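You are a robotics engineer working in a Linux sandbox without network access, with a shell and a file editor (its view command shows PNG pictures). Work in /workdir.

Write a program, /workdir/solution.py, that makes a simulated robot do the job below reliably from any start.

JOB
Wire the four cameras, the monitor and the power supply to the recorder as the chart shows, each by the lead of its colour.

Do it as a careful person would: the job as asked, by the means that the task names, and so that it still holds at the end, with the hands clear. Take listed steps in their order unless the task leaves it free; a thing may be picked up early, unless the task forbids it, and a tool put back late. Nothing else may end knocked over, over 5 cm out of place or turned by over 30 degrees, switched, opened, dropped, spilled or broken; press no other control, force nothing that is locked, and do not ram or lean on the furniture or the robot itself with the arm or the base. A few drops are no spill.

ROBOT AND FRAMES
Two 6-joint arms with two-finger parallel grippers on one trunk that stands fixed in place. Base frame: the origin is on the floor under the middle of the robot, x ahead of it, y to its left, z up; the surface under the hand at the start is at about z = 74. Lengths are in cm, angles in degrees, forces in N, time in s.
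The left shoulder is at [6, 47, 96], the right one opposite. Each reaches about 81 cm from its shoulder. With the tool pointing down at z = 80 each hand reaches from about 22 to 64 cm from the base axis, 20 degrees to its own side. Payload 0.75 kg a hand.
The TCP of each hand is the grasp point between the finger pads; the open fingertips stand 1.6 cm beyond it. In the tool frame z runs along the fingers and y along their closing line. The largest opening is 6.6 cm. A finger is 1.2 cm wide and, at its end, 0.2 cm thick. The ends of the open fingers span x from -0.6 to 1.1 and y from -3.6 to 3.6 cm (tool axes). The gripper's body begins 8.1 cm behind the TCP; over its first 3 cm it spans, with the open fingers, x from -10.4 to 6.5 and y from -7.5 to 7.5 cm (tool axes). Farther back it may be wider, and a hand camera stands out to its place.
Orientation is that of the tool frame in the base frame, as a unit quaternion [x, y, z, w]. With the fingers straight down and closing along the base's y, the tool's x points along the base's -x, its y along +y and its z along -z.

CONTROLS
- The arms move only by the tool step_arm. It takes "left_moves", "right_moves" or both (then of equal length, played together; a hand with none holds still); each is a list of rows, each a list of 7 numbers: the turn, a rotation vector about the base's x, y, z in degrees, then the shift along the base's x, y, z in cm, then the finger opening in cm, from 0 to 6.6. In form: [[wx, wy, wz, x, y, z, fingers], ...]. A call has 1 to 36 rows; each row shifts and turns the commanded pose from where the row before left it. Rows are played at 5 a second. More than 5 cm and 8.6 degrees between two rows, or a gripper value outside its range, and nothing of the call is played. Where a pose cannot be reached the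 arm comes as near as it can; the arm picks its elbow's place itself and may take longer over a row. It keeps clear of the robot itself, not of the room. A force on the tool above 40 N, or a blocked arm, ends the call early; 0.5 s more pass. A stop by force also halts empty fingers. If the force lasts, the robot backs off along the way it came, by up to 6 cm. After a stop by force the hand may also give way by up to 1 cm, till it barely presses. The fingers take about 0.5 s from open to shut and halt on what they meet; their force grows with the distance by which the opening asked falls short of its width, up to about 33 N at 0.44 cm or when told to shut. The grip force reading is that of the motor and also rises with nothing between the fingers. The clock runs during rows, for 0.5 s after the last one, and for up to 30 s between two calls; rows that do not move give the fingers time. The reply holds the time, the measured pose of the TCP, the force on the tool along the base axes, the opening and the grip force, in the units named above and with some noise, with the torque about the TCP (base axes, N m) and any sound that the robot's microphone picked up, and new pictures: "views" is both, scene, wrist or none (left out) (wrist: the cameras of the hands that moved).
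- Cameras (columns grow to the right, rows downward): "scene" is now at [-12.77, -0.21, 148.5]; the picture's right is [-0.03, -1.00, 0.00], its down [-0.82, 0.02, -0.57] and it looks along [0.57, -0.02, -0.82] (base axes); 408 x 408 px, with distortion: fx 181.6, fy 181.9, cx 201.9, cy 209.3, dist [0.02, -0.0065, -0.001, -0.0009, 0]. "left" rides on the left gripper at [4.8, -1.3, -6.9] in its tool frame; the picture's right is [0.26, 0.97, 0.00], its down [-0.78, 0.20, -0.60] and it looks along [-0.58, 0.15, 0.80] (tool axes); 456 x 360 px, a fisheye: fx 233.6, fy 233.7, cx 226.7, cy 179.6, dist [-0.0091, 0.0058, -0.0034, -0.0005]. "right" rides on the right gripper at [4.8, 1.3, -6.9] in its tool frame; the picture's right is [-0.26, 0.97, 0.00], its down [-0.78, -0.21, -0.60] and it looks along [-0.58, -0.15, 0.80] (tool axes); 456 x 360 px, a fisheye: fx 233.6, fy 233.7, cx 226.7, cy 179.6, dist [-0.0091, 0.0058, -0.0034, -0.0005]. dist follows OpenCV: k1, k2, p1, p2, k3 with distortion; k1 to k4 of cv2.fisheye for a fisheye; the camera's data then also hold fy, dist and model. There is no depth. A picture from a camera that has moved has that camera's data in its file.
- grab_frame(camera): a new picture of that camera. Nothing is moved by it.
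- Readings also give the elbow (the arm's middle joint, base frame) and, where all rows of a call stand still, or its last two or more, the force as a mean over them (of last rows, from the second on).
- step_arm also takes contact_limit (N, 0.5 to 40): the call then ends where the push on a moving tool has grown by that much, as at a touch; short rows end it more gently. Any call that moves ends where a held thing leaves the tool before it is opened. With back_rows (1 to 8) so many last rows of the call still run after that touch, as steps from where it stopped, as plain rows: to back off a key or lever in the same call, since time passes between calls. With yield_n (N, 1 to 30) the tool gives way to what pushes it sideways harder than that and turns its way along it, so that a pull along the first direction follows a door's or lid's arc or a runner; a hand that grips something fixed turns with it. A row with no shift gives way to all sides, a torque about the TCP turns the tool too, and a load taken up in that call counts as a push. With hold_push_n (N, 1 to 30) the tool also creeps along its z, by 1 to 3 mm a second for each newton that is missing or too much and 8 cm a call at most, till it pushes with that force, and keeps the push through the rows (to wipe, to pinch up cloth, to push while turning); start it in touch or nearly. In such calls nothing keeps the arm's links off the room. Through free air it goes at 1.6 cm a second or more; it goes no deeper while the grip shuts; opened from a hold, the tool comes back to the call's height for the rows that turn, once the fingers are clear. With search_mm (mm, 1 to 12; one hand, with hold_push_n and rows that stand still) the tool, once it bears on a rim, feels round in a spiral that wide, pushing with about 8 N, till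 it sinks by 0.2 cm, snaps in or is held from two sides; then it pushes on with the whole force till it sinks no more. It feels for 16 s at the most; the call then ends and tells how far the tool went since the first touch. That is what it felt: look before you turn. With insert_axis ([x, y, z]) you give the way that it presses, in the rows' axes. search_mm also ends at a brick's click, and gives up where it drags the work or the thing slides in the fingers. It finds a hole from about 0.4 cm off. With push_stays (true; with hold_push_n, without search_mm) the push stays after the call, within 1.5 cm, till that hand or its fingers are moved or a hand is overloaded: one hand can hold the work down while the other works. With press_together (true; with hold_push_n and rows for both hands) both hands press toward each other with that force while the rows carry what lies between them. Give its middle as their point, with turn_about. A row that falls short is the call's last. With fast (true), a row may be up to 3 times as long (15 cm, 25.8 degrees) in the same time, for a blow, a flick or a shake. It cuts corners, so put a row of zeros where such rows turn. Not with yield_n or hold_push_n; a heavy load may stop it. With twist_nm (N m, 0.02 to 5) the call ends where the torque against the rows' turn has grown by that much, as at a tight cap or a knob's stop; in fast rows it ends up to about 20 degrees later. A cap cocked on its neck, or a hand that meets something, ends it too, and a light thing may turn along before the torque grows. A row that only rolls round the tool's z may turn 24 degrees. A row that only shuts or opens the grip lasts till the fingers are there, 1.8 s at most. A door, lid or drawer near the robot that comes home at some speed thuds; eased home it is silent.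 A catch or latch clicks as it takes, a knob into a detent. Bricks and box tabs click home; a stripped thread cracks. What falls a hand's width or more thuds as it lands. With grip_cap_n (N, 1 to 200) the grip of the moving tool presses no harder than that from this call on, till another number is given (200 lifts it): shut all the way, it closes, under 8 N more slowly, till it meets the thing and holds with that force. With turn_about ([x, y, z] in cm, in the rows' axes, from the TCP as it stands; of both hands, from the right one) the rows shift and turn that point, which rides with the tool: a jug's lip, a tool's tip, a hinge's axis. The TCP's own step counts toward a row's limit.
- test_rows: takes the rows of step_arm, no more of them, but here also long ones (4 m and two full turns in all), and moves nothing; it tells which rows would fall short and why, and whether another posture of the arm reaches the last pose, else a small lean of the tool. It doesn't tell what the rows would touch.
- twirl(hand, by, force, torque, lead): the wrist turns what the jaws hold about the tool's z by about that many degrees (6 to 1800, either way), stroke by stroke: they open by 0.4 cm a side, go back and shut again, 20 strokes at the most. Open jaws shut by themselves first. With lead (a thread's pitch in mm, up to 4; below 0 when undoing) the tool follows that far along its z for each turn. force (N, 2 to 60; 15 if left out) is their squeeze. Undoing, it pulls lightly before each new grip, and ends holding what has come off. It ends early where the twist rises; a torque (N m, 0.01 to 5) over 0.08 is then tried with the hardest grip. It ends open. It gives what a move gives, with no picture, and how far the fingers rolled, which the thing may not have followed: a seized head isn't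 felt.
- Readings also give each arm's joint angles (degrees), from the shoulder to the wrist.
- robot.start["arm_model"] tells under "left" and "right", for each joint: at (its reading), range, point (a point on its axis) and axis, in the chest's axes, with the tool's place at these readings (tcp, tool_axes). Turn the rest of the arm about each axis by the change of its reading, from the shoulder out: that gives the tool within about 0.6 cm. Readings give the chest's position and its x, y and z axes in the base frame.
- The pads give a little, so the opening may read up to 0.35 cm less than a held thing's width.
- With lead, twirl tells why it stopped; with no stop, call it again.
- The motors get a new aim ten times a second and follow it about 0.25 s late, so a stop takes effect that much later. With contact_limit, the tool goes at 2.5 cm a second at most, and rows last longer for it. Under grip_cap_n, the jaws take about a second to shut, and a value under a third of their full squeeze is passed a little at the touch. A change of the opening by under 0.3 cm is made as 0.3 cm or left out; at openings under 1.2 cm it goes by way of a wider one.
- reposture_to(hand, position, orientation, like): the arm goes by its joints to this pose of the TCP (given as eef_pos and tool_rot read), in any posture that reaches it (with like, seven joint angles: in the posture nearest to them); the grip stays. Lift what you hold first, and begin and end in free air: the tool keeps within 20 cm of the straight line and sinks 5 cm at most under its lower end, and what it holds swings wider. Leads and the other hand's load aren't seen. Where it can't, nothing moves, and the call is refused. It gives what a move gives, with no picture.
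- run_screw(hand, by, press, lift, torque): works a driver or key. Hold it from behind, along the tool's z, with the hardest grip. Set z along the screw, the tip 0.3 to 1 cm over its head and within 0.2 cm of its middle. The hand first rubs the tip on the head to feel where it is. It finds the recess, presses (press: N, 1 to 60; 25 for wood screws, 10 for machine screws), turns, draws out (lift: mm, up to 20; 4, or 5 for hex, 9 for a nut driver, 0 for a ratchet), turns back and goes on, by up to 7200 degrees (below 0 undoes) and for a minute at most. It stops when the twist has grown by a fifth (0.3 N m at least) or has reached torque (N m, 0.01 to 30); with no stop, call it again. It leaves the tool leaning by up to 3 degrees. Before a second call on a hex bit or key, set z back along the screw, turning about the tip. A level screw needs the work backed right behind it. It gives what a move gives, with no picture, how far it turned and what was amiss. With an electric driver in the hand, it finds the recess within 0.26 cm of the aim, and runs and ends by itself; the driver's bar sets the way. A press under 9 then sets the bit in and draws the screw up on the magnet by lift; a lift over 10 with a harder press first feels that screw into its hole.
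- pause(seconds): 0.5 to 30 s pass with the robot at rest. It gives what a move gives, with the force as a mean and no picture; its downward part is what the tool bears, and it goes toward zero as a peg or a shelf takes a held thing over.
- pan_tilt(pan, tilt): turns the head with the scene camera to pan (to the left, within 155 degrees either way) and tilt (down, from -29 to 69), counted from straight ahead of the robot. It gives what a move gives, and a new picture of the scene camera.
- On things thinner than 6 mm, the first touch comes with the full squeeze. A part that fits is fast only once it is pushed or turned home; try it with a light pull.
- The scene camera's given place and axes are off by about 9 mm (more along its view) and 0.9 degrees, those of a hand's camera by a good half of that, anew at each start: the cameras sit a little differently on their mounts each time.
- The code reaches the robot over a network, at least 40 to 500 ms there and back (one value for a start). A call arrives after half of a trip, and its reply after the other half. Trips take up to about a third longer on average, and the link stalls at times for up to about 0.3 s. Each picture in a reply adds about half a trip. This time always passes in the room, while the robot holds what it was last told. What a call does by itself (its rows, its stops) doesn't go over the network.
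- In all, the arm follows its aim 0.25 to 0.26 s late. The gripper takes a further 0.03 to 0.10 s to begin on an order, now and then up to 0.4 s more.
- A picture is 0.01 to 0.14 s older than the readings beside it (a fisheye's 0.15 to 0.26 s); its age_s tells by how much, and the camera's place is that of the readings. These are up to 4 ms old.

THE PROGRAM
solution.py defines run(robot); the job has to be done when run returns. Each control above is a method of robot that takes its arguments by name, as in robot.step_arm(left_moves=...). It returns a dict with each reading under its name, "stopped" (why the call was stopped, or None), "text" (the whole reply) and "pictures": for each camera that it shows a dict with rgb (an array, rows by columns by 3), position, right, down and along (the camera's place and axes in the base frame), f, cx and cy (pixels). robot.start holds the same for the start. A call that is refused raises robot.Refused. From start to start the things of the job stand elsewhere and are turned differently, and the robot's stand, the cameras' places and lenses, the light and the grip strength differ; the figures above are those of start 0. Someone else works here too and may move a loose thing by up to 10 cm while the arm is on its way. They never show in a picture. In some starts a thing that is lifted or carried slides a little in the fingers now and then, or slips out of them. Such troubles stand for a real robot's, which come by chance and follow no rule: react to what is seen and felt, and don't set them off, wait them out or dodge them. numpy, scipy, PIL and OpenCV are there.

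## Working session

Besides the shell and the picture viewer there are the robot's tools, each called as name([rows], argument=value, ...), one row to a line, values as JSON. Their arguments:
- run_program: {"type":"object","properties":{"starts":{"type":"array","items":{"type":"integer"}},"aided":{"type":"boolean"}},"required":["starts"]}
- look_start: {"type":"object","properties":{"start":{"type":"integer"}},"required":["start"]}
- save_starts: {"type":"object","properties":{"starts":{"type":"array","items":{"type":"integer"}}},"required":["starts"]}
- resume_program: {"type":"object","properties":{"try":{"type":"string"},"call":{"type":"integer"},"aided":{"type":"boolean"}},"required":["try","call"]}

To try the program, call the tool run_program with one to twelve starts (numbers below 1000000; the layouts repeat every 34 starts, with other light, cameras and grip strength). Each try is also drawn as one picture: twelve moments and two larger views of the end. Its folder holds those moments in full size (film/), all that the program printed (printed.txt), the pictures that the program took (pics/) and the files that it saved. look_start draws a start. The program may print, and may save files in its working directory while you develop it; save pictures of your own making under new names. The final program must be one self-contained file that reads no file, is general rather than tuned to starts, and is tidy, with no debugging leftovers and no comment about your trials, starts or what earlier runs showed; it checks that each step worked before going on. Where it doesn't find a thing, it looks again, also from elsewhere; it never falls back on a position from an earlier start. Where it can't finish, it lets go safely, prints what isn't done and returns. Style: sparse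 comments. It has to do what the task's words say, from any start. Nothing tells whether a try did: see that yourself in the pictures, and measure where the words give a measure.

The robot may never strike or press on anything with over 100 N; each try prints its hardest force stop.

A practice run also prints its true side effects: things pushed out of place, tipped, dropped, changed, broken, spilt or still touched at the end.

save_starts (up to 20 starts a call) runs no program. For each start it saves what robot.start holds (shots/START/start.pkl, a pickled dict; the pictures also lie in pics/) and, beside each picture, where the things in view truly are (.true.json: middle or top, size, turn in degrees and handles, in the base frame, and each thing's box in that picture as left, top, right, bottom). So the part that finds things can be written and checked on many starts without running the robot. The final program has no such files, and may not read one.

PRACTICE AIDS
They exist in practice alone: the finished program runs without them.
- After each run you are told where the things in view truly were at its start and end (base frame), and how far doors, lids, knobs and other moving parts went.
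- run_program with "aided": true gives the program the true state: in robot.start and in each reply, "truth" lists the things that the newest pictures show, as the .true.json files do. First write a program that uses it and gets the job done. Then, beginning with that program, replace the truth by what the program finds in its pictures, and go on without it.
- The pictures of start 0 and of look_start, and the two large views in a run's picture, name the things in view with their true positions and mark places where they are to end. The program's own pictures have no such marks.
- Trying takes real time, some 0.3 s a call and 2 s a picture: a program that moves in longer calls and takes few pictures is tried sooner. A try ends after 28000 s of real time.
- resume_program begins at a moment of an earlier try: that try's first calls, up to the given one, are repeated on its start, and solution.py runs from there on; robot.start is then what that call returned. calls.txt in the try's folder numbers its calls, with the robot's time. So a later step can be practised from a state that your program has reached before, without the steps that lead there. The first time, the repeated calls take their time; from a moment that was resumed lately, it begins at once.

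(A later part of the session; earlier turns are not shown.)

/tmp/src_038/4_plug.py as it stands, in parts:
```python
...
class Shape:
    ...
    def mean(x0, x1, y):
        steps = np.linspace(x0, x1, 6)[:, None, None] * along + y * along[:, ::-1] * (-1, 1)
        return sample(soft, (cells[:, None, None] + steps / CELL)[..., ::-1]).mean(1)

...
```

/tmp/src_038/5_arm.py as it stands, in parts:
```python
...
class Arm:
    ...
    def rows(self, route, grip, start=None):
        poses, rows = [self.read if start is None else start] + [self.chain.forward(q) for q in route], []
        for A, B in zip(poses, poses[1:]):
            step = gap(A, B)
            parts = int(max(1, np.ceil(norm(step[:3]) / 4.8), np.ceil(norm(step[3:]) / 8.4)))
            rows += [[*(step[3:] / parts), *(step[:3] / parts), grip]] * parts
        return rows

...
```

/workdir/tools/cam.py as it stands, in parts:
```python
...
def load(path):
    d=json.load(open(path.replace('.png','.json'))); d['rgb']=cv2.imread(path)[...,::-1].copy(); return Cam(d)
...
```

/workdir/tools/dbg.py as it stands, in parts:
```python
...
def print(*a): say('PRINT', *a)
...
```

```bash
cd /workdir; cat src/1_geo.py src/2_model.py src/3_kin.py
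```

```text
"""Wires the cameras, the monitor and the supply to the recorder.

Lengths are in cm and angles in degrees. Poses are 4x4 matrices in the bench frame: its origin lies on
the table under the middle of the recorder's face, x points into the devices, y to the left, z up.
"""
import itertools

import cv2
import numpy as np
from numpy.linalg import inv, norm
from scipy.spatial.transform import Rotation

RNG = np.random.default_rng(0)
GREY = (1 / 3, 1 / 3, 1 / 3)


# ---------------------------------------------------------------- geometry

def turn(w):
    return cv2.Rodrigues(np.radians(np.array(w, float)))[0]


def pose(p=(0, 0, 0), R=np.eye(3)):
    T = np.eye(4)
    T[:3, :3], T[:3, 3] = R, p
    return T


def facing(p=(0, 0, 0), yaw=0., rise=0., roll=0.):
    """Pose whose x axis points along yaw and rises by rise."""
    return pose(p, turn((0, 0, yaw)) @ turn((0, -rise, 0)) @ turn((roll, 0, 0)))


def angles(T):
    yaw, dip, roll = Rotation.from_matrix(T[:3, :3]).as_euler('ZYX', degrees=True)
    return np.array([yaw, -dip, roll])


def nudged(T, x):
    return pose(T[:3, 3] + x[:3], turn(x[3:]) @ T[:3, :3])


def shifted(T, d):
    return pose(T[:3, 3] + d, T[:3, :3])


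def gap(A, B):
    """The nudge that takes A to B."""
    w = Rotation.from_matrix(B[:3, :3] @ A[:3, :3].T).as_rotvec(degrees=True)
    return np.r_[B[:3, 3] - A[:3, 3], w]


def mapped(T, P):
    return np.asarray(P, float) @ T[:3, :3].T + T[:3, 3]


def ramp(v, low, high):
    return np.clip((v - low) / (high - low), 0, 1)


def wrap(a, period=360):
    return (a + period / 2) % period - period / 2


def slopes(f, x, h=1e-3):
    f0 = f(x)
    return np.stack([(f(x + d) - f0) / h for d in np.eye(len(x)) * h], -1)


def sample(img, uv):
    flat = uv.reshape(-1, 2).astype(np.float32)
    grid = np.r_[flat, np.zeros((1024 - len(flat) % 1024, 2), np.float32)].reshape(-1, 1024, 2)
    out = cv2.remap(img, grid, None, cv2.INTER_LINEAR, borderMode=cv2.BORDER_CONSTANT)
    return out.reshape((-1,) + img.shape[2:])[:len(flat)].reshape(uv.shape[:-1] + img.shape[2:])


class View:
    """A picture with its lens, its pose T and a mask of the pixels that show the scene."""

    def __init__(self, pic):
        self.rgb = pic['rgb'].astype(np.float32)
        u, _, vt = np.linalg.svd(np.array([pic['right'], pic['down'], pic['along']], float).T)
        self.stated = self.T = pose(pic['position'], u @ vt)
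        self.f, self.c = np.array([pic['f'], pic['fy']]), np.array([pic['cx'], pic['cy']])
        self.k, self.fisheye = np.array(pic['dist'], float), pic['model'] == 'fisheye'
        h, w = self.rgb.shape[:2]
        y, x = np.mgrid[:h, :w]
        inside = (x > 1) & (y > 1) & (x < w - 2) & (y < h - 2)
        if self.fisheye:
            inside &= np.hypot(x - self.c[0], y - self.c[1]) < 1.02 * self.f[0]
        self.clear = inside.astype(np.float32)

    def pixels(self, Q):
        k = self.k
        if self.fisheye:
            r = np.hypot(Q[..., 0], Q[..., 1]) + 1e-12
            a = np.minimum(np.arctan2(r, Q[..., 2]), 1.6)
            a2 = a * a
            m = Q[..., :2] * (a * (1 + a2 * (k[0] + a2 * (k[1] + a2 * (k[2] + a2 * k[3])))) / r)[..., None]
        else:
            x, y = (np.clip(Q[..., i] / np.maximum(Q[..., 2], 1e-6), -2, 2) for i in (0, 1))
            r2 = x * x + y * y
            g = 1 + r2 * (k[0] + r2 * (k[1] + r2 * k[4]))
            m = np.stack([x * g + 2 * k[2] * x * y + k[3] * (r2 + 2 * x * x),
                          y * g + k[2] * (r2 + 2 * y * y) + 2 * k[3] * x * y], -1)
        return m * self.f + self.c

    def project(self, P):
        return self.pixels(mapped(inv(self.T), P))

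    def blank(self, P, margin=2):
        """Masks the outline of the points P (camera frame)."""
        hull = cv2.convexHull(np.round(self.pixels(P) * 8).astype(np.int32))
        cv2.fillConvexPoly(self.clear, hull, 0, shift=3)
        if margin:
            cv2.polylines(self.clear, [hull], True, 0, 2 * margin, shift=3)


# ---------------------------------------------------------------- fitting edge models to pictures
# An edge model has a row per sample: point, tangent, normal, and the mix of colours that rises along the normal.

def edge(a, b, normal, count, trim=.08, mix=GREY):
    a, b = np.array(a, float), np.array(b, float)
    s = np.linspace(trim, 1 - trim, count)
    return np.c_[a + s[:, None] * (b - a), np.tile(np.r_[(b - a) / norm(b - a), normal, mix], (count, 1))]


def outline(y, z, w, h, sign, across, up, mix=GREY):
    """Edges of a rectangle in the plane x = 0; sign is 1 where it is darker than its ground."""
    rows = []
    for s in (-1, 1):
        rows.append(edge((0, y - w / 2, z + s * h / 2), (0, y + w / 2, z + s * h / 2), (0, 0, s * sign), across, .12, mix))
        rows.append(edge((0, y + s * w / 2, z - h / 2), (0, y + s * w / 2, z + h / 2), (0, s * sign, 0), up, .25, mix))
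    return np.vstack(rows)


def carried(T, E):
    R = T[:3, :3].T
    return np.c_[mapped(T, E[:, :3]), E[:, 3:6] @ R, E[:, 6:9] @ R, E[:, 9:]]


def traces(view, E):
    """Pixels, tangents and normals in the picture of edges given in the camera frame."""
    uv = view.pixels(E[:, :3])
    t = view.pixels(E[:, :3] + .01 * E[:, 3:6]) - uv
    t /= norm(t, axis=1, keepdims=True) + 1e-12
    n = t[:, ::-1] * [1, -1]
    side = ((view.pixels(E[:, :3] + .01 * E[:, 6:9]) - uv) * n).sum(1)
    return uv, t, n * np.where(side < 0, -1, 1)[:, None]


def gradients(view, blur):
    """Picture gradients along columns and rows, per colour, with their size saturated."""
    soft = cv2.GaussianBlur(np.log(view.rgb + 14), (0, 0), blur)
    G = np.dstack([cv2.Sobel(soft, -1, 1, 0), cv2.Sobel(soft, -1, 0, 1)]) * blur / 8
    return G * view.clear[..., None] / np.sqrt((G ** 2).sum(2, keepdims=True) / 3 + .05 ** 2)


def search(view, P, weights, features, to_camera, cov, count, power):
    """Random search for the nudge, within cov, that lays the points P on the features that their weights ask for."""
    best = np.zeros((1, len(cov)))
    keep = sample(view.clear, view.pixels(mapped(to_camera(best[0]), P))) > .5
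    if keep.sum() < 12:
        return best[0]
    P, weights = P[keep], weights[keep].astype(np.float32)
    root, info = np.linalg.cholesky(cov), inv(cov)
    place = lambda x: view.pixels(mapped(to_camera(x), P))
    spread = np.median(norm(slopes(place, best[0]) @ root, axis=(1, 2)))
    while True:
        F, J = features(float(np.clip(spread / 4, 1, 4))), slopes(place, best[0])
        steps = RNG.normal(size=(count, len(cov))) @ root.T * spread / np.median(norm(J @ root, axis=(1, 2)))
        X = np.r_[best, best[RNG.integers(len(best), size=count)] + steps]
        U = place(best[0]) + np.tensordot(X - best[0], J, (1, 2))
        match = sum(np.einsum('ijk,jk->ij', sample(F[..., k:k + 3].copy(), U), weights[:, k:k + 3]) for k in (0, 3))
        score = (np.clip(match, 0, 1) ** power).sum(1) - .5 * ((X @ info) * X).sum(1)
        best = X[np.argsort(-score)[:20]]
        if spread < 1.2:
            return best[0]
        spread /= 2


def peaks(strength, offsets, reach):
    """For each profile the offset of its best peak, near ones preferred, and whether it has one."""
    mid = strength[:, 1:-1]
    top = (mid >= strength[:, 2:]) & (mid > strength[:, :-2]) & (mid > 1)
    score = np.where(top, np.minimum(mid, 5) * np.exp(-.5 * (offsets[1:-1] / reach) ** 2), 0)
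    i, j = np.arange(len(mid)), score.argmax(1) + 1
    a, b, c = strength[i, j - 1], strength[i, j], strength[i, j + 1]
    return offsets[j] + .25 * (a - c) / np.minimum(a - 2 * b + c, -1e-6), score.max(1) > 0


def profiles(img, uv, t, n, offsets):
    U = uv[:, None, None] + offsets[None, :, None, None] * n[:, None, None] + np.array([-1, 0, 1])[:, None] * t[:, None, None]
    return sample(img, U).mean(2)


def brightness_steps(view, E, uv, t, n, reach):
    s = np.arange(-reach - 1.5, reach + 1.51, .5)
    p = profiles(view.rgb, uv, t, n, s).mean(2)
    rise = p[:, 3:] + p[:, 2:-1] - p[:, 1:-2] - p[:, :-3]
    level = (p[:, 3:] + p[:, :-3]) / 2 + 12
    shift, found = peaks(rise / level.mean(1, keepdims=True) / .12, s[:-3] + .75, reach)
    return shift, found & (profiles(view.clear, uv, t, n, s).min(1) > .9)


def refine(view, model, to_camera, x, cov, steps=brightness_steps, reaches=(3, 2, 1.5, 1.5), noise=.7):
    """Robust least squares on sub-pixel edges. Gives the nudge, its covariance, and which samples agree and show."""
    info = inv(cov)
    for reach in reaches:
        E = model(x) if callable(model) else model
        uv, t, n = traces(view, carried(to_camera(x), E))
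        shift, found = steps(view, E, uv, t, n, reach)
        miss = lambda z: ((view.pixels(mapped(to_camera(z), E[:, :3])) - uv) * n).sum(1) - shift
        for _ in range(3):
            e, J = miss(x), slopes(miss, x)
            w = found / (1 + (e / (.3 * reach)) ** 2) / noise ** 2
            H = J.T @ (J * w[:, None]) + info
            x = x - np.linalg.solve(H, J.T @ (w * e) + info @ x)
    return x, inv(H), found & (abs(miss(x)) < 1), sample(view.clear, uv) > .9


def align(view, E, to_camera, cov, count=2500):
    """Finds edges whose contrast is known."""
    n = traces(view, carried(to_camera(np.zeros(6)), E))[2]
    weights = (n[:, :, None] * E[:, None, 9:]).reshape(-1, 6)
    x = search(view, E[:, :3], weights, lambda blur: gradients(view, blur), to_camera, cov, count, 3)
    return refine(view, E, to_camera, x, cov)


# ---------------------------------------------------------------- shapes of the things

PORT_Z = 3.6
HOLES = {'network': (1.33, .94), 'video': (1.54, .59), 'power': (.62, .62)}
PORTS = {'monitor': ('video', 32.5), 'CAM A': ('network', 24.), 'CAM B': ('network', 16.5), 'VIDEO': ('video', 9.4),
         'CH 1': ('network', 5.4), 'CH 2': ('network', 1.8), 'CH 3': ('network', -1.8), 'CH 4': ('network', -5.4),
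         '48 V': ('power', -9.4), 'CAM C': ('network', -16.5), 'CAM D': ('network', -24.), 'supply': ('power', -32.5)}
TABLE_FRONT, TABLE_SIDE, DEVICE_TOP = -27.9, 38.8, 6.27
CHART = facing((32.3, -.8, 15.82), rise=-20)
SWATCH_MIX = ((.33, .33, .33), (-.6, 0, 1.2), (.8, .6, -.8), (-.8, .7, .7), (1.1, -.8, .3))


def bench_edges():
    rows = []
    for kind, y in PORTS.values():
        if kind == 'power':
            a = np.arange(10) * np.pi / 5
            n = np.c_[0 * a, np.cos(a), np.sin(a)]
            rows.append(np.c_[(0, y, PORT_Z) + HOLES[kind][0] / 2 * n, np.cross((1, 0, 0), n), n, np.tile(GREY, (10, 1))])
        else:
            rows.append(outline(y, PORT_Z, *HOLES[kind], 1, 4, 3 if kind == 'network' else 2))
    rows += [outline(0, 3.515, 23.05, 5.06, -1, 24, 6), outline(32.5, 3.515, 6.41, 5.06, -1, 8, 6)]
    for y, w, count in ((0, 23, 24), (32.3, 6.6, 8), (-32.3, 6.6, 8)):
        rows.append(edge((0, y - w / 2, 0), (0, y + w / 2, 0), (0, 0, -1), count))
    for y in (24, 16.5, -16.5, -24):
        rows.append(edge((0, y - 3, DEVICE_TOP), (0, y + 3, DEVICE_TOP), (0, 0, 1), 7))
    for i, mix in enumerate(SWATCH_MIX):
        rows.append(carried(CHART, outline(0, 3.6 * i, 16.32, 2.42, 1, 6, 2, mix)))
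    for s in (-1, 1):
        rows.append(edge((TABLE_FRONT, s * TABLE_SIDE, 0), (0, s * TABLE_SIDE, 0), (0, -s, 0), 16))
    rows.append(edge((TABLE_FRONT, -TABLE_SIDE, 0), (TABLE_FRONT, TABLE_SIDE, 0), (1, 0, 0), 36))
    rows.append(edge((16.7, -11, 6.2), (16.7, 11, 6.2), (1, 0, 0), 12))
    return np.vstack(rows)


def finger_edges(width):
    a, b = (.88, -.02, 1.53), (-.09, -.02, 1.53)
    E = np.vstack([edge(b, (-1.73, .43, -3.06), (-1, -1, 0), 24, .035), edge(a, b, (0, 0, 1), 5, .2),
                   edge((.88, .2, 1.53), (1.61, 1.67, -2), (0, 1, 0), 20, .05)])
    E[:, 1] += width / 2
    return np.vstack([E, carried(np.diag([1., -1, 1, 1]), E)])


def solid(corners, count=6):
    """Points on all lines between the corners of a convex body."""
    corners = np.array(corners, float)
    s = np.linspace(0, 1, count)[:, None]
    return np.unique(np.vstack([a + s * (b - a) for a, b in itertools.combinations(corners, 2)]).round(3), axis=0)


BENCH = bench_edges()
# Convex pieces of the finger on the tool's +y side, measured from its pad.
FINGER = [solid([(.88, 0, 1.53), (-.09, 0, 1.53), (.88, .22, 1.53), (-.09, .22, 1.53),
                 (2, .55, -3.9), (-2.06, .52, -4), (2, 2.5, -3.9), (-2.06, 2.5, -4)]),
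          solid([(x, y, z) for x in (-2.3, 2.1) for y in (.55, 3.7) for z in (-3.6, -6.5)])]
# The whole hand, roughly: a finger's two outer edges, the rails with the camera, and the box round the body.
WEDGE = np.vstack([np.linspace(tip, root, 24) for tip, root in
                   (((.88, .25, 1.53), (2.9, 4.25, -8.1)), ((-.09, .25, 1.53), (-3.5, 4.25, -8.1)))])
RAILS = np.vstack([solid(list(itertools.product(*spans)), 5) for spans in
                   (((-3, 3), (-7.5, 7.5), (-8.1, -11.1)), ((3, 6.5), (-3.5, 3.5), (-7, -11.1)))])
BODY = solid(list(itertools.product((-10.4, 6.5), (-7.5, 7.5), (-8.1, -11.1))), 4)


def finger_points(opening):
    P = WEDGE + (0, opening / 2, 0)
    return np.vstack([P, P * (1, -1, 1)])


# ---------------------------------------------------------------- kinematics and calibration

HANDS = ('left', 'right')
DOWN = pose(R=np.diag([-1., 1, -1]))


class Chain:
    """An arm's six joints, in the base frame."""

    def __init__(self, start, hand):
        model = start['arm_model'][hand]
        chest = pose(start['chest position'], np.array(start['chest axes'], float).T)
        self.used = [i for i, axis in enumerate(model['axis']) if any(axis)]
        self.at, self.range, axes, points = (np.array(model[k], float)[self.used] for k in ('at', 'range', 'axis', 'point'))
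        self.axes = axes / norm(axes, axis=1, keepdims=True) @ chest[:3, :3].T
        self.points = mapped(chest, points)
        u, _, vt = np.linalg.svd(np.array(model['tool_axes'], float).T)
        self.tool = chest @ pose(model['tcp'], u @ vt)

    def forward(self, q, jacobian=False):
        R, p, axes, points = np.eye(3), np.zeros(3), [], []
        for angle, axis, point in zip(q - self.at, self.axes, self.points):
            axes.append(R @ axis)
            points.append(R @ point + p)
            step = turn(axis * angle)
            R, p = R @ step, p + R @ (point - step @ point)
        T = pose(p, R) @ self.tool
        if not jacobian:
            return T
        return T, np.c_[np.cross(axes, T[:3, 3] - np.array(points)) * np.pi / 180, axes].T

    def solve(self, target, q):
        """Joint angles near q for the target, or None."""
        scale = np.array([1, 1, 1, .3, .3, .3])
        for _ in range(40):
            T, J = self.forward(q, True)
            e, J = gap(T, target) * scale, J * scale[:, None]
            if norm(e) < .004:
                return q
            step = J.T @ np.linalg.solve(J @ J.T + 2e-5 * np.eye(6), e)
            q = q + step * min(1, 25 / abs(step).max())
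        return None


class Calibration:
    """Kalman filter for the bench's pose in the base frame and for the offsets of both arms' joints."""

    JOINT_SD = (2, 1.5, 1.5, 3.5, 3, 3.5)
    LOOSE = np.diag(np.array([.12, .12, .12, .35, .35, .35]) ** 2)

    def __init__(self, start, bench):
        self.chains = {hand: Chain(start, hand) for hand in HANDS}
        self.first_guess = bench
        self.state = np.zeros(18)
        self.cov = np.diag(np.r_[1.5, 1.5, .4, .2, .2, 1, self.JOINT_SD, self.JOINT_SD] ** 2)

    def parts(self, hand, state=None):
        state = self.state if state is None else state
        return nudged(self.first_guess, state[:6]), state[6:].reshape(2, 6)[HANDS.index(hand)]

    def tool(self, hand, q, read, state=None):
        """True pose of the tool on the bench, from the joint and pose readings."""
        bench, offsets = self.parts(hand, state)
        chain = self.chains[hand]
        return inv(bench) @ chain.forward(q + offsets) @ inv(chain.forward(q)) @ read

    def joints(self, hand, T, q):
        """Joint readings near q that bring the tool to T on the bench, or None."""
        bench, offsets = self.parts(hand)
        q = self.chains[hand].solve(bench @ T, q + offsets)
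        return None if q is None else q - offsets

    def fit(self, view, hand, q, read, mount):
        """Places a hand's view by the bench's edges and learns from it. Gives the tool's pose and the edges found."""
        guess = self.tool(hand, q, read)
        J = slopes(lambda s: gap(guess, self.tool(hand, q, read, s)), self.state)
        prior = J @ self.cov @ J.T + self.LOOSE
        to_camera = lambda x: inv(nudged(guess, x) @ mount)
        sight = (guess @ mount)[:3, 3] - BENCH[:, :3]
        edges = BENCH[(BENCH[:, 0] < 0) | (-sight[:, 0] > .25 * norm(sight, axis=1))]
        x, cov, agree, shown = align(view, edges, to_camera, prior)
        info, unsure = inv(prior), np.trace(prior[3:, 3:]) > 4
        needed = max(70, .65 * shown.sum(), min(120, .82 * shown.sum())) if unsure else max(25, .45 * shown.sum())
        if agree.sum() < needed or x @ info @ x > 30:
            return guess, 0
        gain = self.cov @ J.T @ info
        self.state = self.state + gain @ x
        self.cov = self.cov - gain @ (prior - cov) @ gain.T
        return nudged(guess, x), int(agree.sum())


def find_mount(views, stated):
    """The camera's true pose on the tool, from the fingers' edges in (view, opening) pairs; None if they don't fit."""
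    prior = np.diag(np.array([.45, .35, .45, .35, .35, .35]) ** 2)
    to_camera = lambda x: inv(nudged(stated, x))
    fits = []
    for view, width in views:
        E = finger_edges(width)
        x, cov, agree, _ = align(view, E, to_camera, prior, 4000)
        fits.append((agree.sum(), x, inv(cov)))
    most, best, _ = max(fits, key=lambda f: f[0])
    fits = [f for f in fits if norm(f[1][:3] - best[:3]) < .3]
    H = sum(f[2] for f in fits) - (len(fits) - 1) * inv(prior)
    return nudged(stated, np.linalg.solve(H, sum(f[2] @ f[1] for f in fits))) if most >= 45 else None


def mask_fingers(view, mount, width):
    for piece, side in itertools.product(FINGER, (1, -1)):
        view.blank(mapped(inv(mount), (piece + (0, width / 2, 0)) * (1, side, 1)))


def find_bench(view):
    """Rough pose of the bench from the head's picture, by the coloured bars of the chart; None if it isn't there."""
    tint = view.rgb / (view.rgb.sum(2, keepdims=True) + 30)
    tint = tint - tint.mean(2, keepdims=True)
    x, y = np.meshgrid(np.arange(30, 70, .5), np.arange(-30, 30, .5))
    origins = np.stack([x, y, np.full_like(x, 74)], -1).reshape(-1, 1, 3)
    bars = np.array([[(0, s, 3.6 * i) for s in (-7.4, -6.5, -5.6, 5.6, 6.5, 7.4)] for i in range(1, 5)])
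    beyond = bars[:, [0, -1]] * (1, 9.1 / 7.4, 1)
    colour = lambda P: norm(sample(tint, view.project(origins + mapped(CHART, P.reshape(-1, 3)))), axis=2)
    score = np.minimum(colour(bars), .15).reshape(len(origins), 4, -1).mean(2).min(1) - colour(beyond).mean(1)
    if score.max() < .02:
        return None
    guess = pose(origins[score.argmax(), 0])
    prior = np.diag(np.array([2, 1, 1, .7, .7, 1]) ** 2)
    to_camera = lambda z: inv(view.T) @ nudged(guess, z)
    z, _, agree, _ = align(view, BENCH, to_camera, prior)
    return facing(guess[:3, 3] + (z[0], z[1], 0), z[5] / 2) if agree.sum() > 100 else None
```

```bash
cd /workdir; cat src/4_plug.py; cat tools/dbg.py
```

```text
# ---------------------------------------------------------------- plugs
# A plug's frame lies in the middle of its boot, x towards the tip, y across its broad side.

class Shape:
    def __init__(self, boot, tip, neck):
        self.boot, self.tip, self.neck = np.array(boot, float), np.array(tip, float), np.array(neck, float)
        self.reach = boot[0] / 2 + tip[0]
        self.parts = [(np.zeros(3), self.boot / 2), (np.array([(boot[0] + tip[0]) / 2, 0, 0]), self.tip / 2)]
        self.cord = (np.array([-boot[0] / 2 - 2, 0, 0]), np.array([2, neck[1] / 2, neck[1] / 2]))

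    def edges(self, eye):
        """The edges seen from eye. In place of a colour mix: 1 for the boot's outline, 0 for its creases, -1 for the tip."""
        rows = []
        for part, (centre, half) in enumerate(self.parts):
            for axis, si, sj in itertools.product(range(3), (-1, 1), (-1, 1)):
                u, a, b = np.eye(3)[axis], np.eye(3)[(axis + 1) % 3] * si, np.eye(3)[(axis + 2) % 3] * sj
                mid = centre + (a + b) * half
                sight = (eye - mid) / norm(eye - mid)
                low, high = sorted((sight @ a, sight @ b))
                if high < 0 or (low > 0 and (part or low < .15)) or (part and mid[0] < centre[0]):
                    continue
                role = -1 if part else int(low <= 0)
                normal = a + b if role else a - b
                count = int(np.clip(half[axis] * 8, 3, 9))
                rows.append(edge(mid - u * half, mid + u * half, normal, count, .14 / half[axis] / 2 + .05, (role, 0, 0)))
        E = np.vstack(rows)
        hidden = pierces(E[:, :3], eye, *self.cord) | ((E[:, 9] < 0) & pierces(E[:, :3], eye, np.zeros(3), self.boot / 2 + .03))
        return E[~hidden & ~((E[:, 9] > 0) & pierces(E[:, :3], eye, *self.parts[1]))]


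def pierces(P, eye, centre, half):
    """Whether the lines from the points P to eye pass through the box."""
    d = eye - P + 1e-9
    t = np.sort(np.stack([(centre - half - P) / d, (centre + half - P) / d]), axis=0)
    return t[1].min(1) > np.maximum(t[0].max(1), 0)


SHAPES = {'network': Shape((2.68, 1.29, 1.07), (1.22, 1.18, .77), (1, .8)),
          'video': Shape((2.7, 1.91, 1.06), (.87, 1.38, .42), (1, .8)),
          'power': Shape((2.68, 1.06, 1.06), (.95, .42, .42), (1, .8))}


def colour_steps(view, E, uv, t, n, reach):
    s = np.arange(-reach - 1.5, reach + 1.51, .5)
    p = profiles(view.rgb, uv, t, n, s)
    rise = norm(p[:, 3:] + p[:, 2:-1] - p[:, 1:-2] - p[:, :-3], axis=2)
    shift, found = peaks(rise / (p.mean((1, 2))[:, None] + 20) / .14, s[:-3] + .75, reach)
    return shift, found & (sample(view.clear, uv) > .5)


KINDS = {'green': 'network', 'red': 'network', 'blue': 'network', 'yellow': 'network', 'white': 'video', 'black': 'power'}
HUES = {'green': (-1, .05), 'red': (.87, -.48), 'blue': (-.45, .89), 'yellow': (.08, -1)}
CELL = .15
GRID = np.stack(np.meshgrid(np.arange(TABLE_FRONT - 2, .5, CELL), np.arange(-TABLE_SIDE - 2, TABLE_SIDE + 2, CELL), [.8],
                            indexing='ij'), -1)[:, :, 0]


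def on_table(P, margin):
    return (P[..., 0] > TABLE_FRONT + margin) & (P[..., 0] < -margin) & (abs(P[..., 1]) < TABLE_SIDE - margin)


def along_sight(view, P, z):
    """The points at height z that the view shows in the same place as P."""
    sight = view.T[:3, 3] - P
    return P + sight * (z - P[..., 2:]) / sight[..., 2:]


def table_colour(view):
    uv = view.project(GRID[::3, ::3][on_table(GRID[::3, ::3], 1)])
    uv = uv[sample(view.clear, uv) > .9]
    return np.median(sample(view.rgb, uv), 0) if len(uv) > 300 else None


def tints(view, table):
    """For each lead's colour, how much each pixel looks like it."""
    a = np.log((cv2.GaussianBlur(view.rgb, (0, 0), .7) + 8) / (table + 8))
    u, w, light = a[..., 0] - a[..., 1], a[..., 2] - (a[..., 0] + a[..., 1]) / 2, a.mean(2)
    size = np.hypot(u, w) + 1e-6
    maps = {c: ramp(size, .18, .36) * ramp((u * hue[0] + w * hue[1]) / size, .86, .95) for c, hue in HUES.items()}
    plain = (view.clear * (size < .07) * (light > -1)).astype(np.float32)
    light = light - cv2.blur(light * plain, (61, 61)) / (cv2.blur(plain, (61, 61)) + .01)
    maps['white'] = ramp(w + .4 * np.minimum(light, .25), .08, .16) * ramp(size, .36, .26) * ramp(light, -.15, 0)
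    maps['black'] = ramp(light, -.45, -.7) * ramp(size, .45, .3)
    return {c: m.astype(np.float32) for c, m in maps.items()}


def plan_view(view):
    """The table from above in each lead's colour, and the cells that the view shows."""
    uv, sight = view.project(GRID), view.T[:3, 3] - GRID
    seen = (sight[..., 2] > .5 * norm(sight, axis=2)) & (sample(view.clear, uv) > .9) & on_table(along_sight(view, GRID, 0), .25)
    return {colour: sample(tint, uv) * seen for colour, tint in view.tints.items()}, seen


def plan_values(plan, P):
    return sample(plan, ((P[..., :2] - GRID[0, 0, :2]) / CELL)[..., ::-1])


def best_strips(plan, cells, judge, least, spacing, count):
    """Poses of the strips that judge rates best, in order. It is given the plan's mean along (from x, to x, at y)."""
    yaws = np.arange(-180, 180, 10)
    along = np.c_[np.cos(np.radians(yaws)), np.sin(np.radians(yaws))]
    soft, found = cv2.GaussianBlur(plan, (0, 0), .8), []

    def mean(x0, x1, y):
        steps = np.linspace(x0, x1, 6)[:, None, None] * along + y * along[:, ::-1] * (-1, 1)
        return sample(soft, (cells[:, None, None] + steps / CELL)[..., ::-1]).mean(1)

    if len(cells):
        scores = judge(mean)
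        score = scores.max(1)
        while len(found) < count and score.max() > least:
            k = score.argmax()
            found.append(facing(GRID[tuple(cells[k])], yaws[scores[k].argmax()]))
            score[norm(cells - cells[k], axis=1) * CELL < spacing] = 0
    return found


def boot_candidates(plan, colour):
    flank = SHAPES[KINDS[colour]].boot[1] / 2 + .55

    def judge(mean):
        body = np.minimum(mean(-1.1, 1.1, .4), mean(-1.1, 1.1, -.4))
        return body * (.75 + .25 * mean(-2.9, -1.6, 0)) - (mean(-1.1, 1.1, flank) + mean(-1.1, 1.1, -flank)) / 4 - mean(1.7, 3, 0) / 2

    return best_strips(plan, np.argwhere(cv2.blur(plan, (7, 7)) > .5), judge, .42, 3, 4)


def cord_points(plan, spacing=2.):
    judge = lambda mean: mean(-1.2, 1.2, 0) - mean(-1, 1, .65) - mean(-1, 1, -.65) - (mean(-1, 1, .25) - mean(-1, 1, -.25)) ** 2
    return best_strips(plan, np.argwhere(plan > .6), judge, .6, spacing, 40)


def patches(shape, E, eye, colour):
    """Points that should show the lead's colour, and points round the boot that should not."""
    half, inner = shape.boot / 2, [[(x - shape.boot[0] / 2, 0, 0) for x in (-.5, -.8, -1.1, -1.4)]]
    for axis, side in itertools.product(range(3), (-1, 1)):
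        P = np.insert(np.array(list(itertools.product((-.7, -.25, .25, .7), repeat=2))), axis, side, 1) * half
        sight = (eye - P.mean(0)) / norm(eye - P.mean(0))
        if side * sight[axis] > .25 and (axis or side < 0) and (colour != 'white' or (axis, side) == (2, 1)):
            inner.append(P)
    rim = E[E[:, 9] > 0]
    out = np.cross(rim[:, 3:6], eye - rim[:, :3])
    out *= (np.sign((out * rim[:, 6:9]).sum(1)) / norm(out, axis=1))[:, None]
    outer = rim[:, :3] + .28 * out
    return np.vstack(inner), outer[~pierces(outer, outer + 1.5 * (outer - eye), *shape.cord) & ~pierces(outer, eye, *shape.cord)]


class Sighting:
    """A plug fitted to one view, starting from guess; sd bounds the shift and turn in the plug's own axes."""

    def __init__(self, view, colour, guess, sd, count=1500):
        shape, tint = SHAPES[KINDS[colour]], view.tints[colour]
        prior = np.diag(np.array(sd, float) ** 2)
        place = lambda x: guess @ nudged(np.eye(4), x)
        to_camera = lambda x: inv(view.T) @ place(x)
        eye = lambda x: inv(to_camera(x))[:3, 3]
        x = np.zeros(6)
        E = shape.edges(eye(x))
        inner, outer = patches(shape, E, eye(x), colour)
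        n = traces(view, carried(to_camera(x), E))[2]
        weights = np.vstack([np.c_[n[:, 0] ** 2, 2 * n[:, 0] * n[:, 1], n[:, 1] ** 2, np.zeros((len(n), 3))],
                             np.tile(np.eye(6)[3], (len(inner), 1)), np.tile(np.eye(6)[4], (len(outer), 1))])

        def features(blur):
            G, soft = gradients(view, blur), cv2.GaussianBlur(tint, (0, 0), blur)
            gx, gy = G[..., :3], G[..., 3:]
            soft = np.where(view.clear > .5, soft, .5)
            return np.dstack([(gx * gx).mean(2), (gx * gy).mean(2), (gy * gy).mean(2), soft, 1 - soft, soft])

        if count:
            x = search(view, np.vstack([E[:, :3], inner, outer]), weights, features, to_camera, prior, count, 1.5)
        E = shape.edges(eye(x))
        x, self.cov, self.agree, shown = refine(view, E, to_camera, x, prior, colour_steps, (2, 1.5, 1.5))
        self.T, self.edges, self.surprise = place(x), E, float(x @ inv(prior) @ x)
        looks = []
        for P in patches(shape, E, eye(x), colour):
            uv = view.pixels(mapped(to_camera(x), P))
            clear = sample(view.clear, uv)
            looks.append(float((sample(tint, uv) * clear).sum() / (clear.sum() + 1e-6)))
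        self.filled, self.spilt = looks
        self.shown = float(shown.mean())
        self.match = float((self.agree & shown).sum() / max(shown.sum(), 10))
        self.score = (self.match + self.filled - self.spilt) / 2 - self.surprise / 200
        self.plausible = self.match > .55 and self.filled > .4 and self.shown > .4


def best_sighting(view, colour, guesses, sd):
    """The best fit to the view. The first guess is the likeliest; the others are tried only where it fits badly."""
    first = Sighting(view, colour, guesses[0], sd)
    if first.match > .82 and first.score > .7 or len(guesses) == 1:
        return first
    other = max((Sighting(view, colour, guess, sd, 800) for guess in guesses[1:]), key=lambda seen: seen.score)
    return other if other.score > first.score + .05 else first


def gripped_sighting(view, colour, P, trust):
    """Fits a plug between the fingers, where it can only have slid and pivoted from P. Also gives how well its outline shows."""
    shape, G = SHAPES[KINDS[colour]], gradients(view, 1)
    slips = np.array([(x, 0, z) for x in np.arange(-1.2, 1.21, .08) for z in np.arange(-.72, .73, .08)])
    found = []
    for rise in range(-36, 37, 3):
        T = P @ facing(rise=rise)
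        to_camera = inv(view.T) @ T
        E = shape.edges(inv(to_camera)[:3, 3])
        E = E[E[:, 9] >= 0]
        uv, _, n = traces(view, carried(to_camera, E))
        weights = np.minimum(norm(view.pixels(mapped(to_camera, E[:, :3] + .2 * E[:, 3:6])) - uv, axis=1) / 4, 1) * (1 + abs(E[:, 4]))
        U = view.project(mapped(T, E[:, :3]) + (slips @ P[:3, :3].T)[:, None])
        steps = [sample(G[..., :3].copy(), U + k * n) * n[:, :1] + sample(G[..., 3:].copy(), U + k * n) * n[:, 1:] for k in (-.8, .8)]
        strength = np.minimum(np.max([(step ** 2).mean(2) for step in steps], 0), .6)
        shows = ((strength - .2) * (sample(view.clear, U) > .9)) @ weights
        score = shows - .6 * trust * np.log1p((slips ** 2).sum(1) / .2 ** 2 + (rise / 4) ** 2)
        k = score.argmax()
        found.append((score[k], shows[k], shifted(T, P[:3, :3] @ slips[k])))
    _, shows, T = max(found, key=lambda f: f[0])
    return Sighting(view, colour, T, np.array([.2, .07, .2, 2, 5, 1.5]) / trust, 0 if colour == 'black' else 1000), shows


def loose_sighting(view, colour, G, sd=(.5, .5, .3, 10, 6, 8)):
    """Fits a plug near G that may be rolled, held up by other leads, or point the other way."""
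    yaw, rise, _ = angles(G)
    rolls = (0, 30, -30) if colour == 'black' else (0, 35, -35, 70, -70)
    others = [facing(along_sight(view, G[:3, 3], z), yaw, rise, roll) for z in (.6, 1.6, 2.8) for roll in rolls]
    about = [facing(G[:3, 3], yaw + 180, -rise, roll) for roll in rolls[:3]]
    return best_sighting(view, colour, [G] + others + about, sd)


def loose_plugs(view, colour, plan):
    """Sightings of the plugs of that colour that the view shows on the table."""
    guesses = [pose(along_sight(view, G[:3, 3], .6), G[:3, :3]) for G in boot_candidates(plan, colour)]
    return [seen for seen in (loose_sighting(view, colour, G) for G in guesses) if seen.score > .62 and seen.shown > .6]


import pickle, time, traceback, zlib
np.set_printoptions(precision=2, suppress=True, linewidth=190)
LOG = []; CALLS = []; TXT = []; SPY = None
def say(*a): TXT.append('%3d %4.0f ' % (SPY.n, SPY.t) + ' '.join(str(x) for x in a))
class Spy:
    def __init__(s, robot): s.r = robot; s.start = robot.start; s.Refused = robot.Refused; s.n = 0; s.t = 0; s.last = robot.start; s.truth = robot.start.get('truth'); CALLS.append(('start', {}, robot.start))
    def __getattr__(s, name):
        def call(**kw):
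            rep = getattr(s.r, name)(**kw); s.n += 1; s.last = rep; s.t = rep.get('t', s.t)
            CALLS.append((name, kw, {k: v for k, v in rep.items() if k != 'pictures'}))
            t = [l for l in rep['text'].split('\n') if l.startswith(('heard', 'the right tool', 'the left tool'))]
            if rep.get('stopped') or t: say('   .', ' | '.join(t), (rep.get('stopped') or '')[:110])
            if rep.get('truth'): s.truth = rep['truth']
            return rep
        return call
def f6(T): return np.r_[T[:3, 3], angles(T)]
def fmt(x):
    if isinstance(x, np.ndarray) and x.shape == (4, 4): return '[%.2f %.2f %.2f | %.0f %.0f %.0f]' % tuple(f6(x))
    if isinstance(x, Grasp): return '<%s p%d l%d f%d s%.1f o%.1f>' % (x.arm.name, x.pitch, x.lean, x.flip, x.slide, x.opening)
    if isinstance(x, set) or callable(x): return ''
    if isinstance(x, Held): return 'held %.2f' % x.width
    if isinstance(x, (tuple, list)): return '(' + ' '.join(map(fmt, x)) + ')'
    if isinstance(x, np.ndarray) and x.size > 8: return '..'
    if isinstance(x, float): return '%.2f' % x
    if isinstance(x, Arm): return x.name
    return str(x)
def trace(cls, name, after=None):
    f = getattr(cls, name)
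    def g(s, *a, **k):
        try: r = f(s, *a, **k)
        except Trouble as e:
            if not getattr(e, 'said', 0): say('!!', name, fmt(a), e); e.said = 1
            raise
        say(name, fmt(a), '->', after(s, r, *a) if after else fmt(r)); return r
    setattr(cls, name, g)
_look = Arm.look
def look(s, view=None):
    v = _look(s, view); d = {k: x for k, x in v.__dict__.items() if k != 'tints'}; d['rgb'] = d['rgb'].astype(np.uint8); d['clear'] = d['clear'].astype(np.uint8); d['table'] = s.table
    v.no = len(LOG); LOG.append(dict(view=d, n=SPY.n, hand=s.name, fits=[], q=s.q, read=s.read, width=s.width, mount=s.mount, truth=SPY.truth, bench=s.rig.calibration.parts('left')[0]))
    say('  view', v.no, s.name, fmt(s.tool @ DOWN), 'edges', v.edges, 'bias', s.bias); return v
Arm.look = look
_best = best_sighting
def note_fit(view, colour, guess, sd, s, more=''):
    LOG[view.no]['fits'].append((colour, guess, sd, s.T, s.score))
    tr = ''
    c = [t for t in (SPY.truth or []) if colour in t['name'] and 'plug' in t['name']]
    if c:
        B = inv(LOG[-1]['bench']); t = min(c, key=lambda t: norm(mapped(B, t['centre']) - s.T[:3, 3])); tr = 'true %s %d %d' % (mapped(B, t['centre']).round(1), wrap(t['yaw'] + 90), t['tilt'] - 90)
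    say('    fit v%d' % view.no, colour, fmt(s.T), 'score %.2f (m %.2f f %.2f s %.2f sh %.2f sur %.0f)' % (s.score, s.match, s.filled, s.spilt, s.shown, s.surprise), more, tr)
def best_sighting(view, colour, guesses, sd):
    s = _best(view, colour, guesses, sd); note_fit(view, colour, guesses[0], sd, s); return s
for _n in ('find', 'pick', 'lay', 'plug_in', 'shift', 'inspect', 'secure'): trace(Job, _n)
trace(Job, 'take', lambda s, r, g, *a: '%s width %.2f tool %s' % (fmt(r), g.arm.width, fmt(g.arm.tool @ inv(g.tool(r)) @ levelled(r))))
for _n in ('direct', 'relocation', 'swing'): trace(Planner, _n)
trace(Held, 'fit_for', lambda s, r, *a: '%s tip %s rel %s' % (r, mapped(inv(s.H), (.4, 0, 1.53)), angles(inv(s.H) @ DOWN).round()))
TIME_LIMIT = 1900
trace(Job, 'survey', lambda s, r, *a: '')
_gs = gripped_sighting
def gripped_sighting(view, colour, P, trust):
    s, shows = _gs(view, colour, P, trust); note_fit(view, colour, P, 'held', s, 'shows %.1f' % shows); return s, shows
WAY = []; _steer = Held.steer
def steer(s, route):
    try: return _steer(s, route)
    finally: y = min((p[1] for p in PORTS.values()), key=lambda y: abs(y - s.tip[1])); WAY.append('%.2f %.2f %.2f' % tuple(s.tip - (0, y, PORT_Z)) + (' <%.0f %.0f %.0f>' % tuple(angles(s.pose)) if abs(angles(s.pose)).max() > 1.5 else '') + ('!' if SPY.last['stopped'] else ''))
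Held.steer = steer
def way(s, r, *a):
    t = '%s %s' % (r, ' | '.join(WAY)); WAY.clear(); return t
for _n in ('enter', 'push_home'): trace(Held, _n, way)
CKS = []; _advance = Job.advance
def advance(s, colour, port, misses):
    say('== advance', colour, port, misses); return _advance(s, colour, port, misses)
Job.advance = advance
_print = print
def print(*a): say('PRINT', *a)
_job = Job.__init__
def jobinit(s, *a, **k):
    global JOB; JOB = s; _job(s, *a, **k)
Job.__init__ = jobinit
_run = run
def run(robot):
    global SPY; SPY = Spy(robot); t0 = time.process_time()
    try: _run(SPY)
    except Exception: say(traceback.format_exc()); _print(traceback.format_exc()[-400:])
    finally:
        _print('seated', len(JOB.seated), 'missing', sorted(set(PORTS) - set(JOB.seated)), 'troubles', sum('!!' in l for l in TXT), 'shifts', sum(' shift (' in l for l in TXT), 'cpu %.0f' % (time.process_time() - t0))
        pickle.dump(LOG, open('log.pkl', 'wb')); pickle.dump(CALLS, open('calls.pkl', 'wb')); open('trace.txt', 'w').write('\n'.join(TXT) + '\n')
```

```bash
cd /workdir; cat runs/043*/printed.txt | cut -c1-150; cat /tmp/xr.py; cat /tmp/ps.py
```

```text
start [-2.45 -0.28  0.57] <-0 -1> F[-7. -1.  3.] T [-4.9 -0.3  0.5] y1 r2 snaps 0
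enter True [0.21 0.03 0.18] <0 0> F[-10.  -0.   0.] T [-2.3  0.   0.1] y1 r3 snaps 0
  push  [ 0.33  0.05 -0.1 ] <-1 -1> F[-11.   1.   4.] T [-2.2  0.1 -0.1] y0 r8 snaps 0
  push  [ 0.4   0.06 -0.11] <-0 -0> F[-20.  -0.   0.] T [-2.2  0.1 -0.1] y0 r9 snaps 0
  push  [ 0.43  0.05 -0.09] <0 0> F[-21.   0.  -8.] T [-2.1  0.1 -0.1] y1 r10 snaps 0
  push  [ 0.48  0.06 -0.1 ] <0 3> F[-18.   1.  -6.] T [-2.1  0.1 -0.2] y0 r12 snaps 0
  push  [0.53 0.02 0.08] <-2 1> F[-35.  -4.  -9.] T [-2.1  0.1 -0. ] y-1 r6 snaps 0
  push  [0.66 0.08 0.1 ] <3 0> F[-32.  -2.  -8.] T [-1.9  0.  -0. ] y3 r5 snaps 0
  push! [0.9  0.07 0.35] <-0 -2> F[0. 2. 3.] T [-1.8  0.1  0.3] y0 r-2 snaps 1
  push  [0.9  0.07 0.33] <0 -0> F[0. 2. 4.] T [-1.8  0.1  0.2] y1 r0 snaps 1
home True [0.9  0.07 0.33] <0 -0> F[0. 2. 4.] T [-1.8  0.1  0.2] y1 r0 snaps 1


import pickle
np.set_printoptions(precision=2, suppress=True, linewidth=190)
def restore(robot):
    rig = Rig.__new__(Rig); rig.robot, rig.time, rig.snaps = robot, 0, 0
    c = rig.calibration = Calibration(S0, np.array(V['bench'])); h = V['hand']; ch = c.chains[h]
    q, read, T0 = np.array(V['q']), np.array(V['read']), np.array(V['T0'])
    off = ch.solve(c.first_guess @ T0 @ inv(inv(ch.forward(q)) @ read), q) - q
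    c.state[6:] = np.r_[off, off]; c.cov = c.cov * .01
    rig.arms = [Arm(rig, n) for n in HANDS]; arm = rig.arms[HANDS.index(h)]
    arm.mount, arm.stated_mount, arm.table, arm.grip = np.array(V['mount']), np.array(V['stated']), np.array(V['table']), 0
    held = Held(arm, V['colour'], arm.tool @ np.array(V['H'])); held.H = np.array(V['H'])
    return rig, arm, held
import sys,re,glob,pickle,numpy as np
rows=[]
for d in sorted(glob.glob('runs/03[78]_start*')+glob.glob('runs/04*_start*')):
    try: T=open(d+'/trace.txt').read().split('\n')
    except: continue
    C=pickle.load(open(d+'/calls.pkl','rb'))
    for l in T:
        m=re.search(r'== advance (\w+) (.*) \d',l)
        if m: col,port=m.groups()
        m=re.search(r'pick .*<(\w+) p(\d+) l(-?\d+)',l)
        if m: hand,pitch=m.group(1),int(m.group(2))
        m=re.search(r'fit_for .* tip \[(.*)\] rel \[(.*)\]',l)
        if m: tip=[float(x) for x in m.group(1).split()]; rel=float(m.group(2).split()[1])
        m=re.search(r'enter \(.*\) -> (\w+) (.*)',l)
        if m:
            w=[[float(x.rstrip('!')) for x in s.split()[:3]] for s in m.group(2).split('|')]
            k=next((i for i in range(len(w)) if w[i][0]>-.9 and w[i][2]>.12 and (i==0 or w[i-1][2]<-.4 or w[i-1][0]<-.9)),0); ent=w[k:]
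        m=re.search(r'push_home \(\) -> (\w+) (.*)',l)
        if m:
            w=[[float(x.rstrip('!')) for x in s.split()[:3]] for s in m.group(2).split('|')][:-1]
            n=int(l.split()[0]); r=C[n][2]; p=np.array(r[hand+'_eef_pos']); dist=np.hypot(p[0]-6,abs(p[1]*1)-47 if np.sign(p[1])==(1 if hand=='left' else -1) else abs(p[1])+47)
            rows.append(dict(run=d[5:],n=n,port=port,col=col,pitch=pitch,rel=rel,ok=m.group(1)=='True',k=len(w),dist=dist,z0=w[0][2],z1=w[min(2,len(w)-1)][2],ent=ent,tip=tip,q=r[hand+'_joint angles']))
pickle.dump(rows,open('/tmp/rows.pkl','wb'))
print(len(rows),sum(r['ok'] for r in rows))
def tab(key,edges):
    for a,b in zip(edges,edges[1:]):
        R=[r for r in rows if a<=key(r)<b]
        if R: print('  %5.2f..%5.2f n %3d fail %2d pushes %.1f  zend %.2f z0 %.2f z2 %.2f'%(a,b,len(R),sum(not r['ok'] for r in R),np.mean([r['k'] for r in R]),np.mean([r['ent'][-1][2] for r in R]),np.mean([r['z0'] for r in R]),np.mean([r['z1'] for r in R])))
print('rel'); tab(lambda r:r['rel'],[-9,8,12,16,20,25,30,35,50])
print('dist'); tab(lambda r:r['dist'],[30,38,41,44,48,52,56,60,70])
print('tipx'); tab(lambda r:r['tip'][0],[-1.2,-.5,-.25,0,.25,.5,.8])
print('tipz'); tab(lambda r:r['tip'][2],[-1.5,-.7,-.5,-.3,-.1,.3])
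print('z0'); tab(lambda r:r['z0'],[-1,-.25,-.15,-.08,0,.1,.2,.4,1])
print('first touch'); tab(lambda r:r['ent'][0][0],[-1,-.4,-.2,0,.1,.2,.3,1])
for r in rows:
    if r['ent'][0][0]>.12: print(r['run'],r['n'],r['port'],r['ok'],r['k'],r['ent'][:3])
```

```bash
cd /workdir; python3 - <<'P'
import pickle,numpy as np,collections
R=pickle.load(open('/tmp/rows.pkl','rb'))
for name,sel in (('near',lambda r:r['dist']<44),('far',lambda r:r['dist']>=44)):
    for kind in ('net','white','black'):
        S=[r for r in R if sel(r) and (r['col']==kind or kind=='net' and r['col'] not in('white','black'))]
        print(name,kind,len(S),'ok at k',sorted(collections.Counter(r['k'] for r in S if r['ok']).items()),'fail',sorted(collections.Counter(r['k'] for r in S if not r['ok']).items()))
print(np.array([(r['dist'],r['q'][3],r['z0']) for r in R if r['dist']<48]).round(2)[::6].tolist())
for a,b in zip((0,60,70,80,90,100,105,110,115,120),(60,70,80,90,100,105,110,115,120,180)):
    S=[r for r in R if a<=r['q'][3]<b]
    if S: print(a,b,len(S),'fail %d k %.1f z0 %.2f z2 %.2f zent %.2f'%(sum(not r['ok'] for r in S),np.mean([r['k'] for r in S]),np.mean([r['z0'] for r in S]),np.mean([r['z1'] for r in S]),np.mean([r['ent'][-1][2] for r in S])))
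P
```

```text
near net 14 ok at k [(2, 1), (3, 5), (4, 4), (5, 2), (6, 2)] fail []
near white 18 ok at k [(1, 5), (2, 3), (3, 2), (5, 2), (7, 1), (8, 1), (10, 1)] fail [(4, 1), (6, 1), (8, 1)]
near black 47 ok at k [(1, 1), (2, 5), (3, 3), (4, 3), (5, 1), (6, 1), (7, 5), (8, 8), (9, 1)] fail [(2, 2), (3, 1), (4, 3), (5, 1), (7, 2), (8, 5), (10, 5)]
far net 279 ok at k [(2, 34), (3, 128), (4, 72), (5, 29), (6, 8), (8, 2)] fail [(8, 1), (9, 1), (10, 4)]
far white 57 ok at k [(1, 5), (2, 24), (3, 10), (4, 3), (5, 3), (6, 3), (7, 4)] fail [(3, 1), (6, 1), (8, 1), (9, 1), (10, 1)]
far black 51 ok at k [(1, 2), (2, 10), (3, 18), (4, 3), (5, 2), (6, 2), (7, 3), (8, 6), (9, 1)] fail [(2, 1), (8, 1), (10, 2)]
[[45.59, 111.3, -0.01], [44.93, 116.1, 0.04], [43.1, 109.1, -0.07], [41.39, 117.7, -0.08], [45.3, 110.5, 0.03], [45.82, 112.1, -0.01], [45.12, 109.4, -0.04], [44.29, 113.5, -0.0], [43.29, 118.9, 0.04], [43.03, 119.6, -0.11], [43.06, 117.1, -0.25], [42.9, 112.1, -0.03], [43.66, 106.1, -0.26], [42.77, 113.6, -0.06], [41.9, 125.8, 0.16], [40.35, 119.4, -0.13], [38.83, 127.3, -0.09], [44.92, 111.3, -0.1], [45.74, 107.7, 0.03], [38.81, 127.6, 0.13], [41.64, 122.8, 0.06], [45.71, 111.7, 0.06], [43.37, 117.2, -0.12], [39.22, 120.1, -0.02], [42.46, 116.9, -0.09], [38.37, 141.6, 0.02]]
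0 60 20 fail 1 k 4.0 z0 0.00 z2 0.01 zent 0.05
60 70 44 fail 0 k 3.3 z0 0.00 z2 0.01 zent 0.14
70 80 70 fail 6 k 3.7 z0 0.05 z2 0.06 zent 0.20
80 90 72 fail 3 k 3.6 z0 0.03 z2 0.03 zent 0.20
90 100 76 fail 3 k 3.8 z0 0.01 z2 0.00 zent 0.20
100 105 29 fail 0 k 3.9 z0 0.01 z2 0.01 zent 0.21
105 110 50 fail 3 k 4.0 z0 -0.01 z2 -0.01 zent 0.19
110 115 38 fail 2 k 3.7 z0 -0.02 z2 -0.03 zent 0.20
115 120 39 fail 9 k 4.6 z0 -0.06 z2 -0.08 zent 0.19
120 180 28 fail 10 k 5.6 z0 -0.02 z2 -0.08 zent 0.25
```

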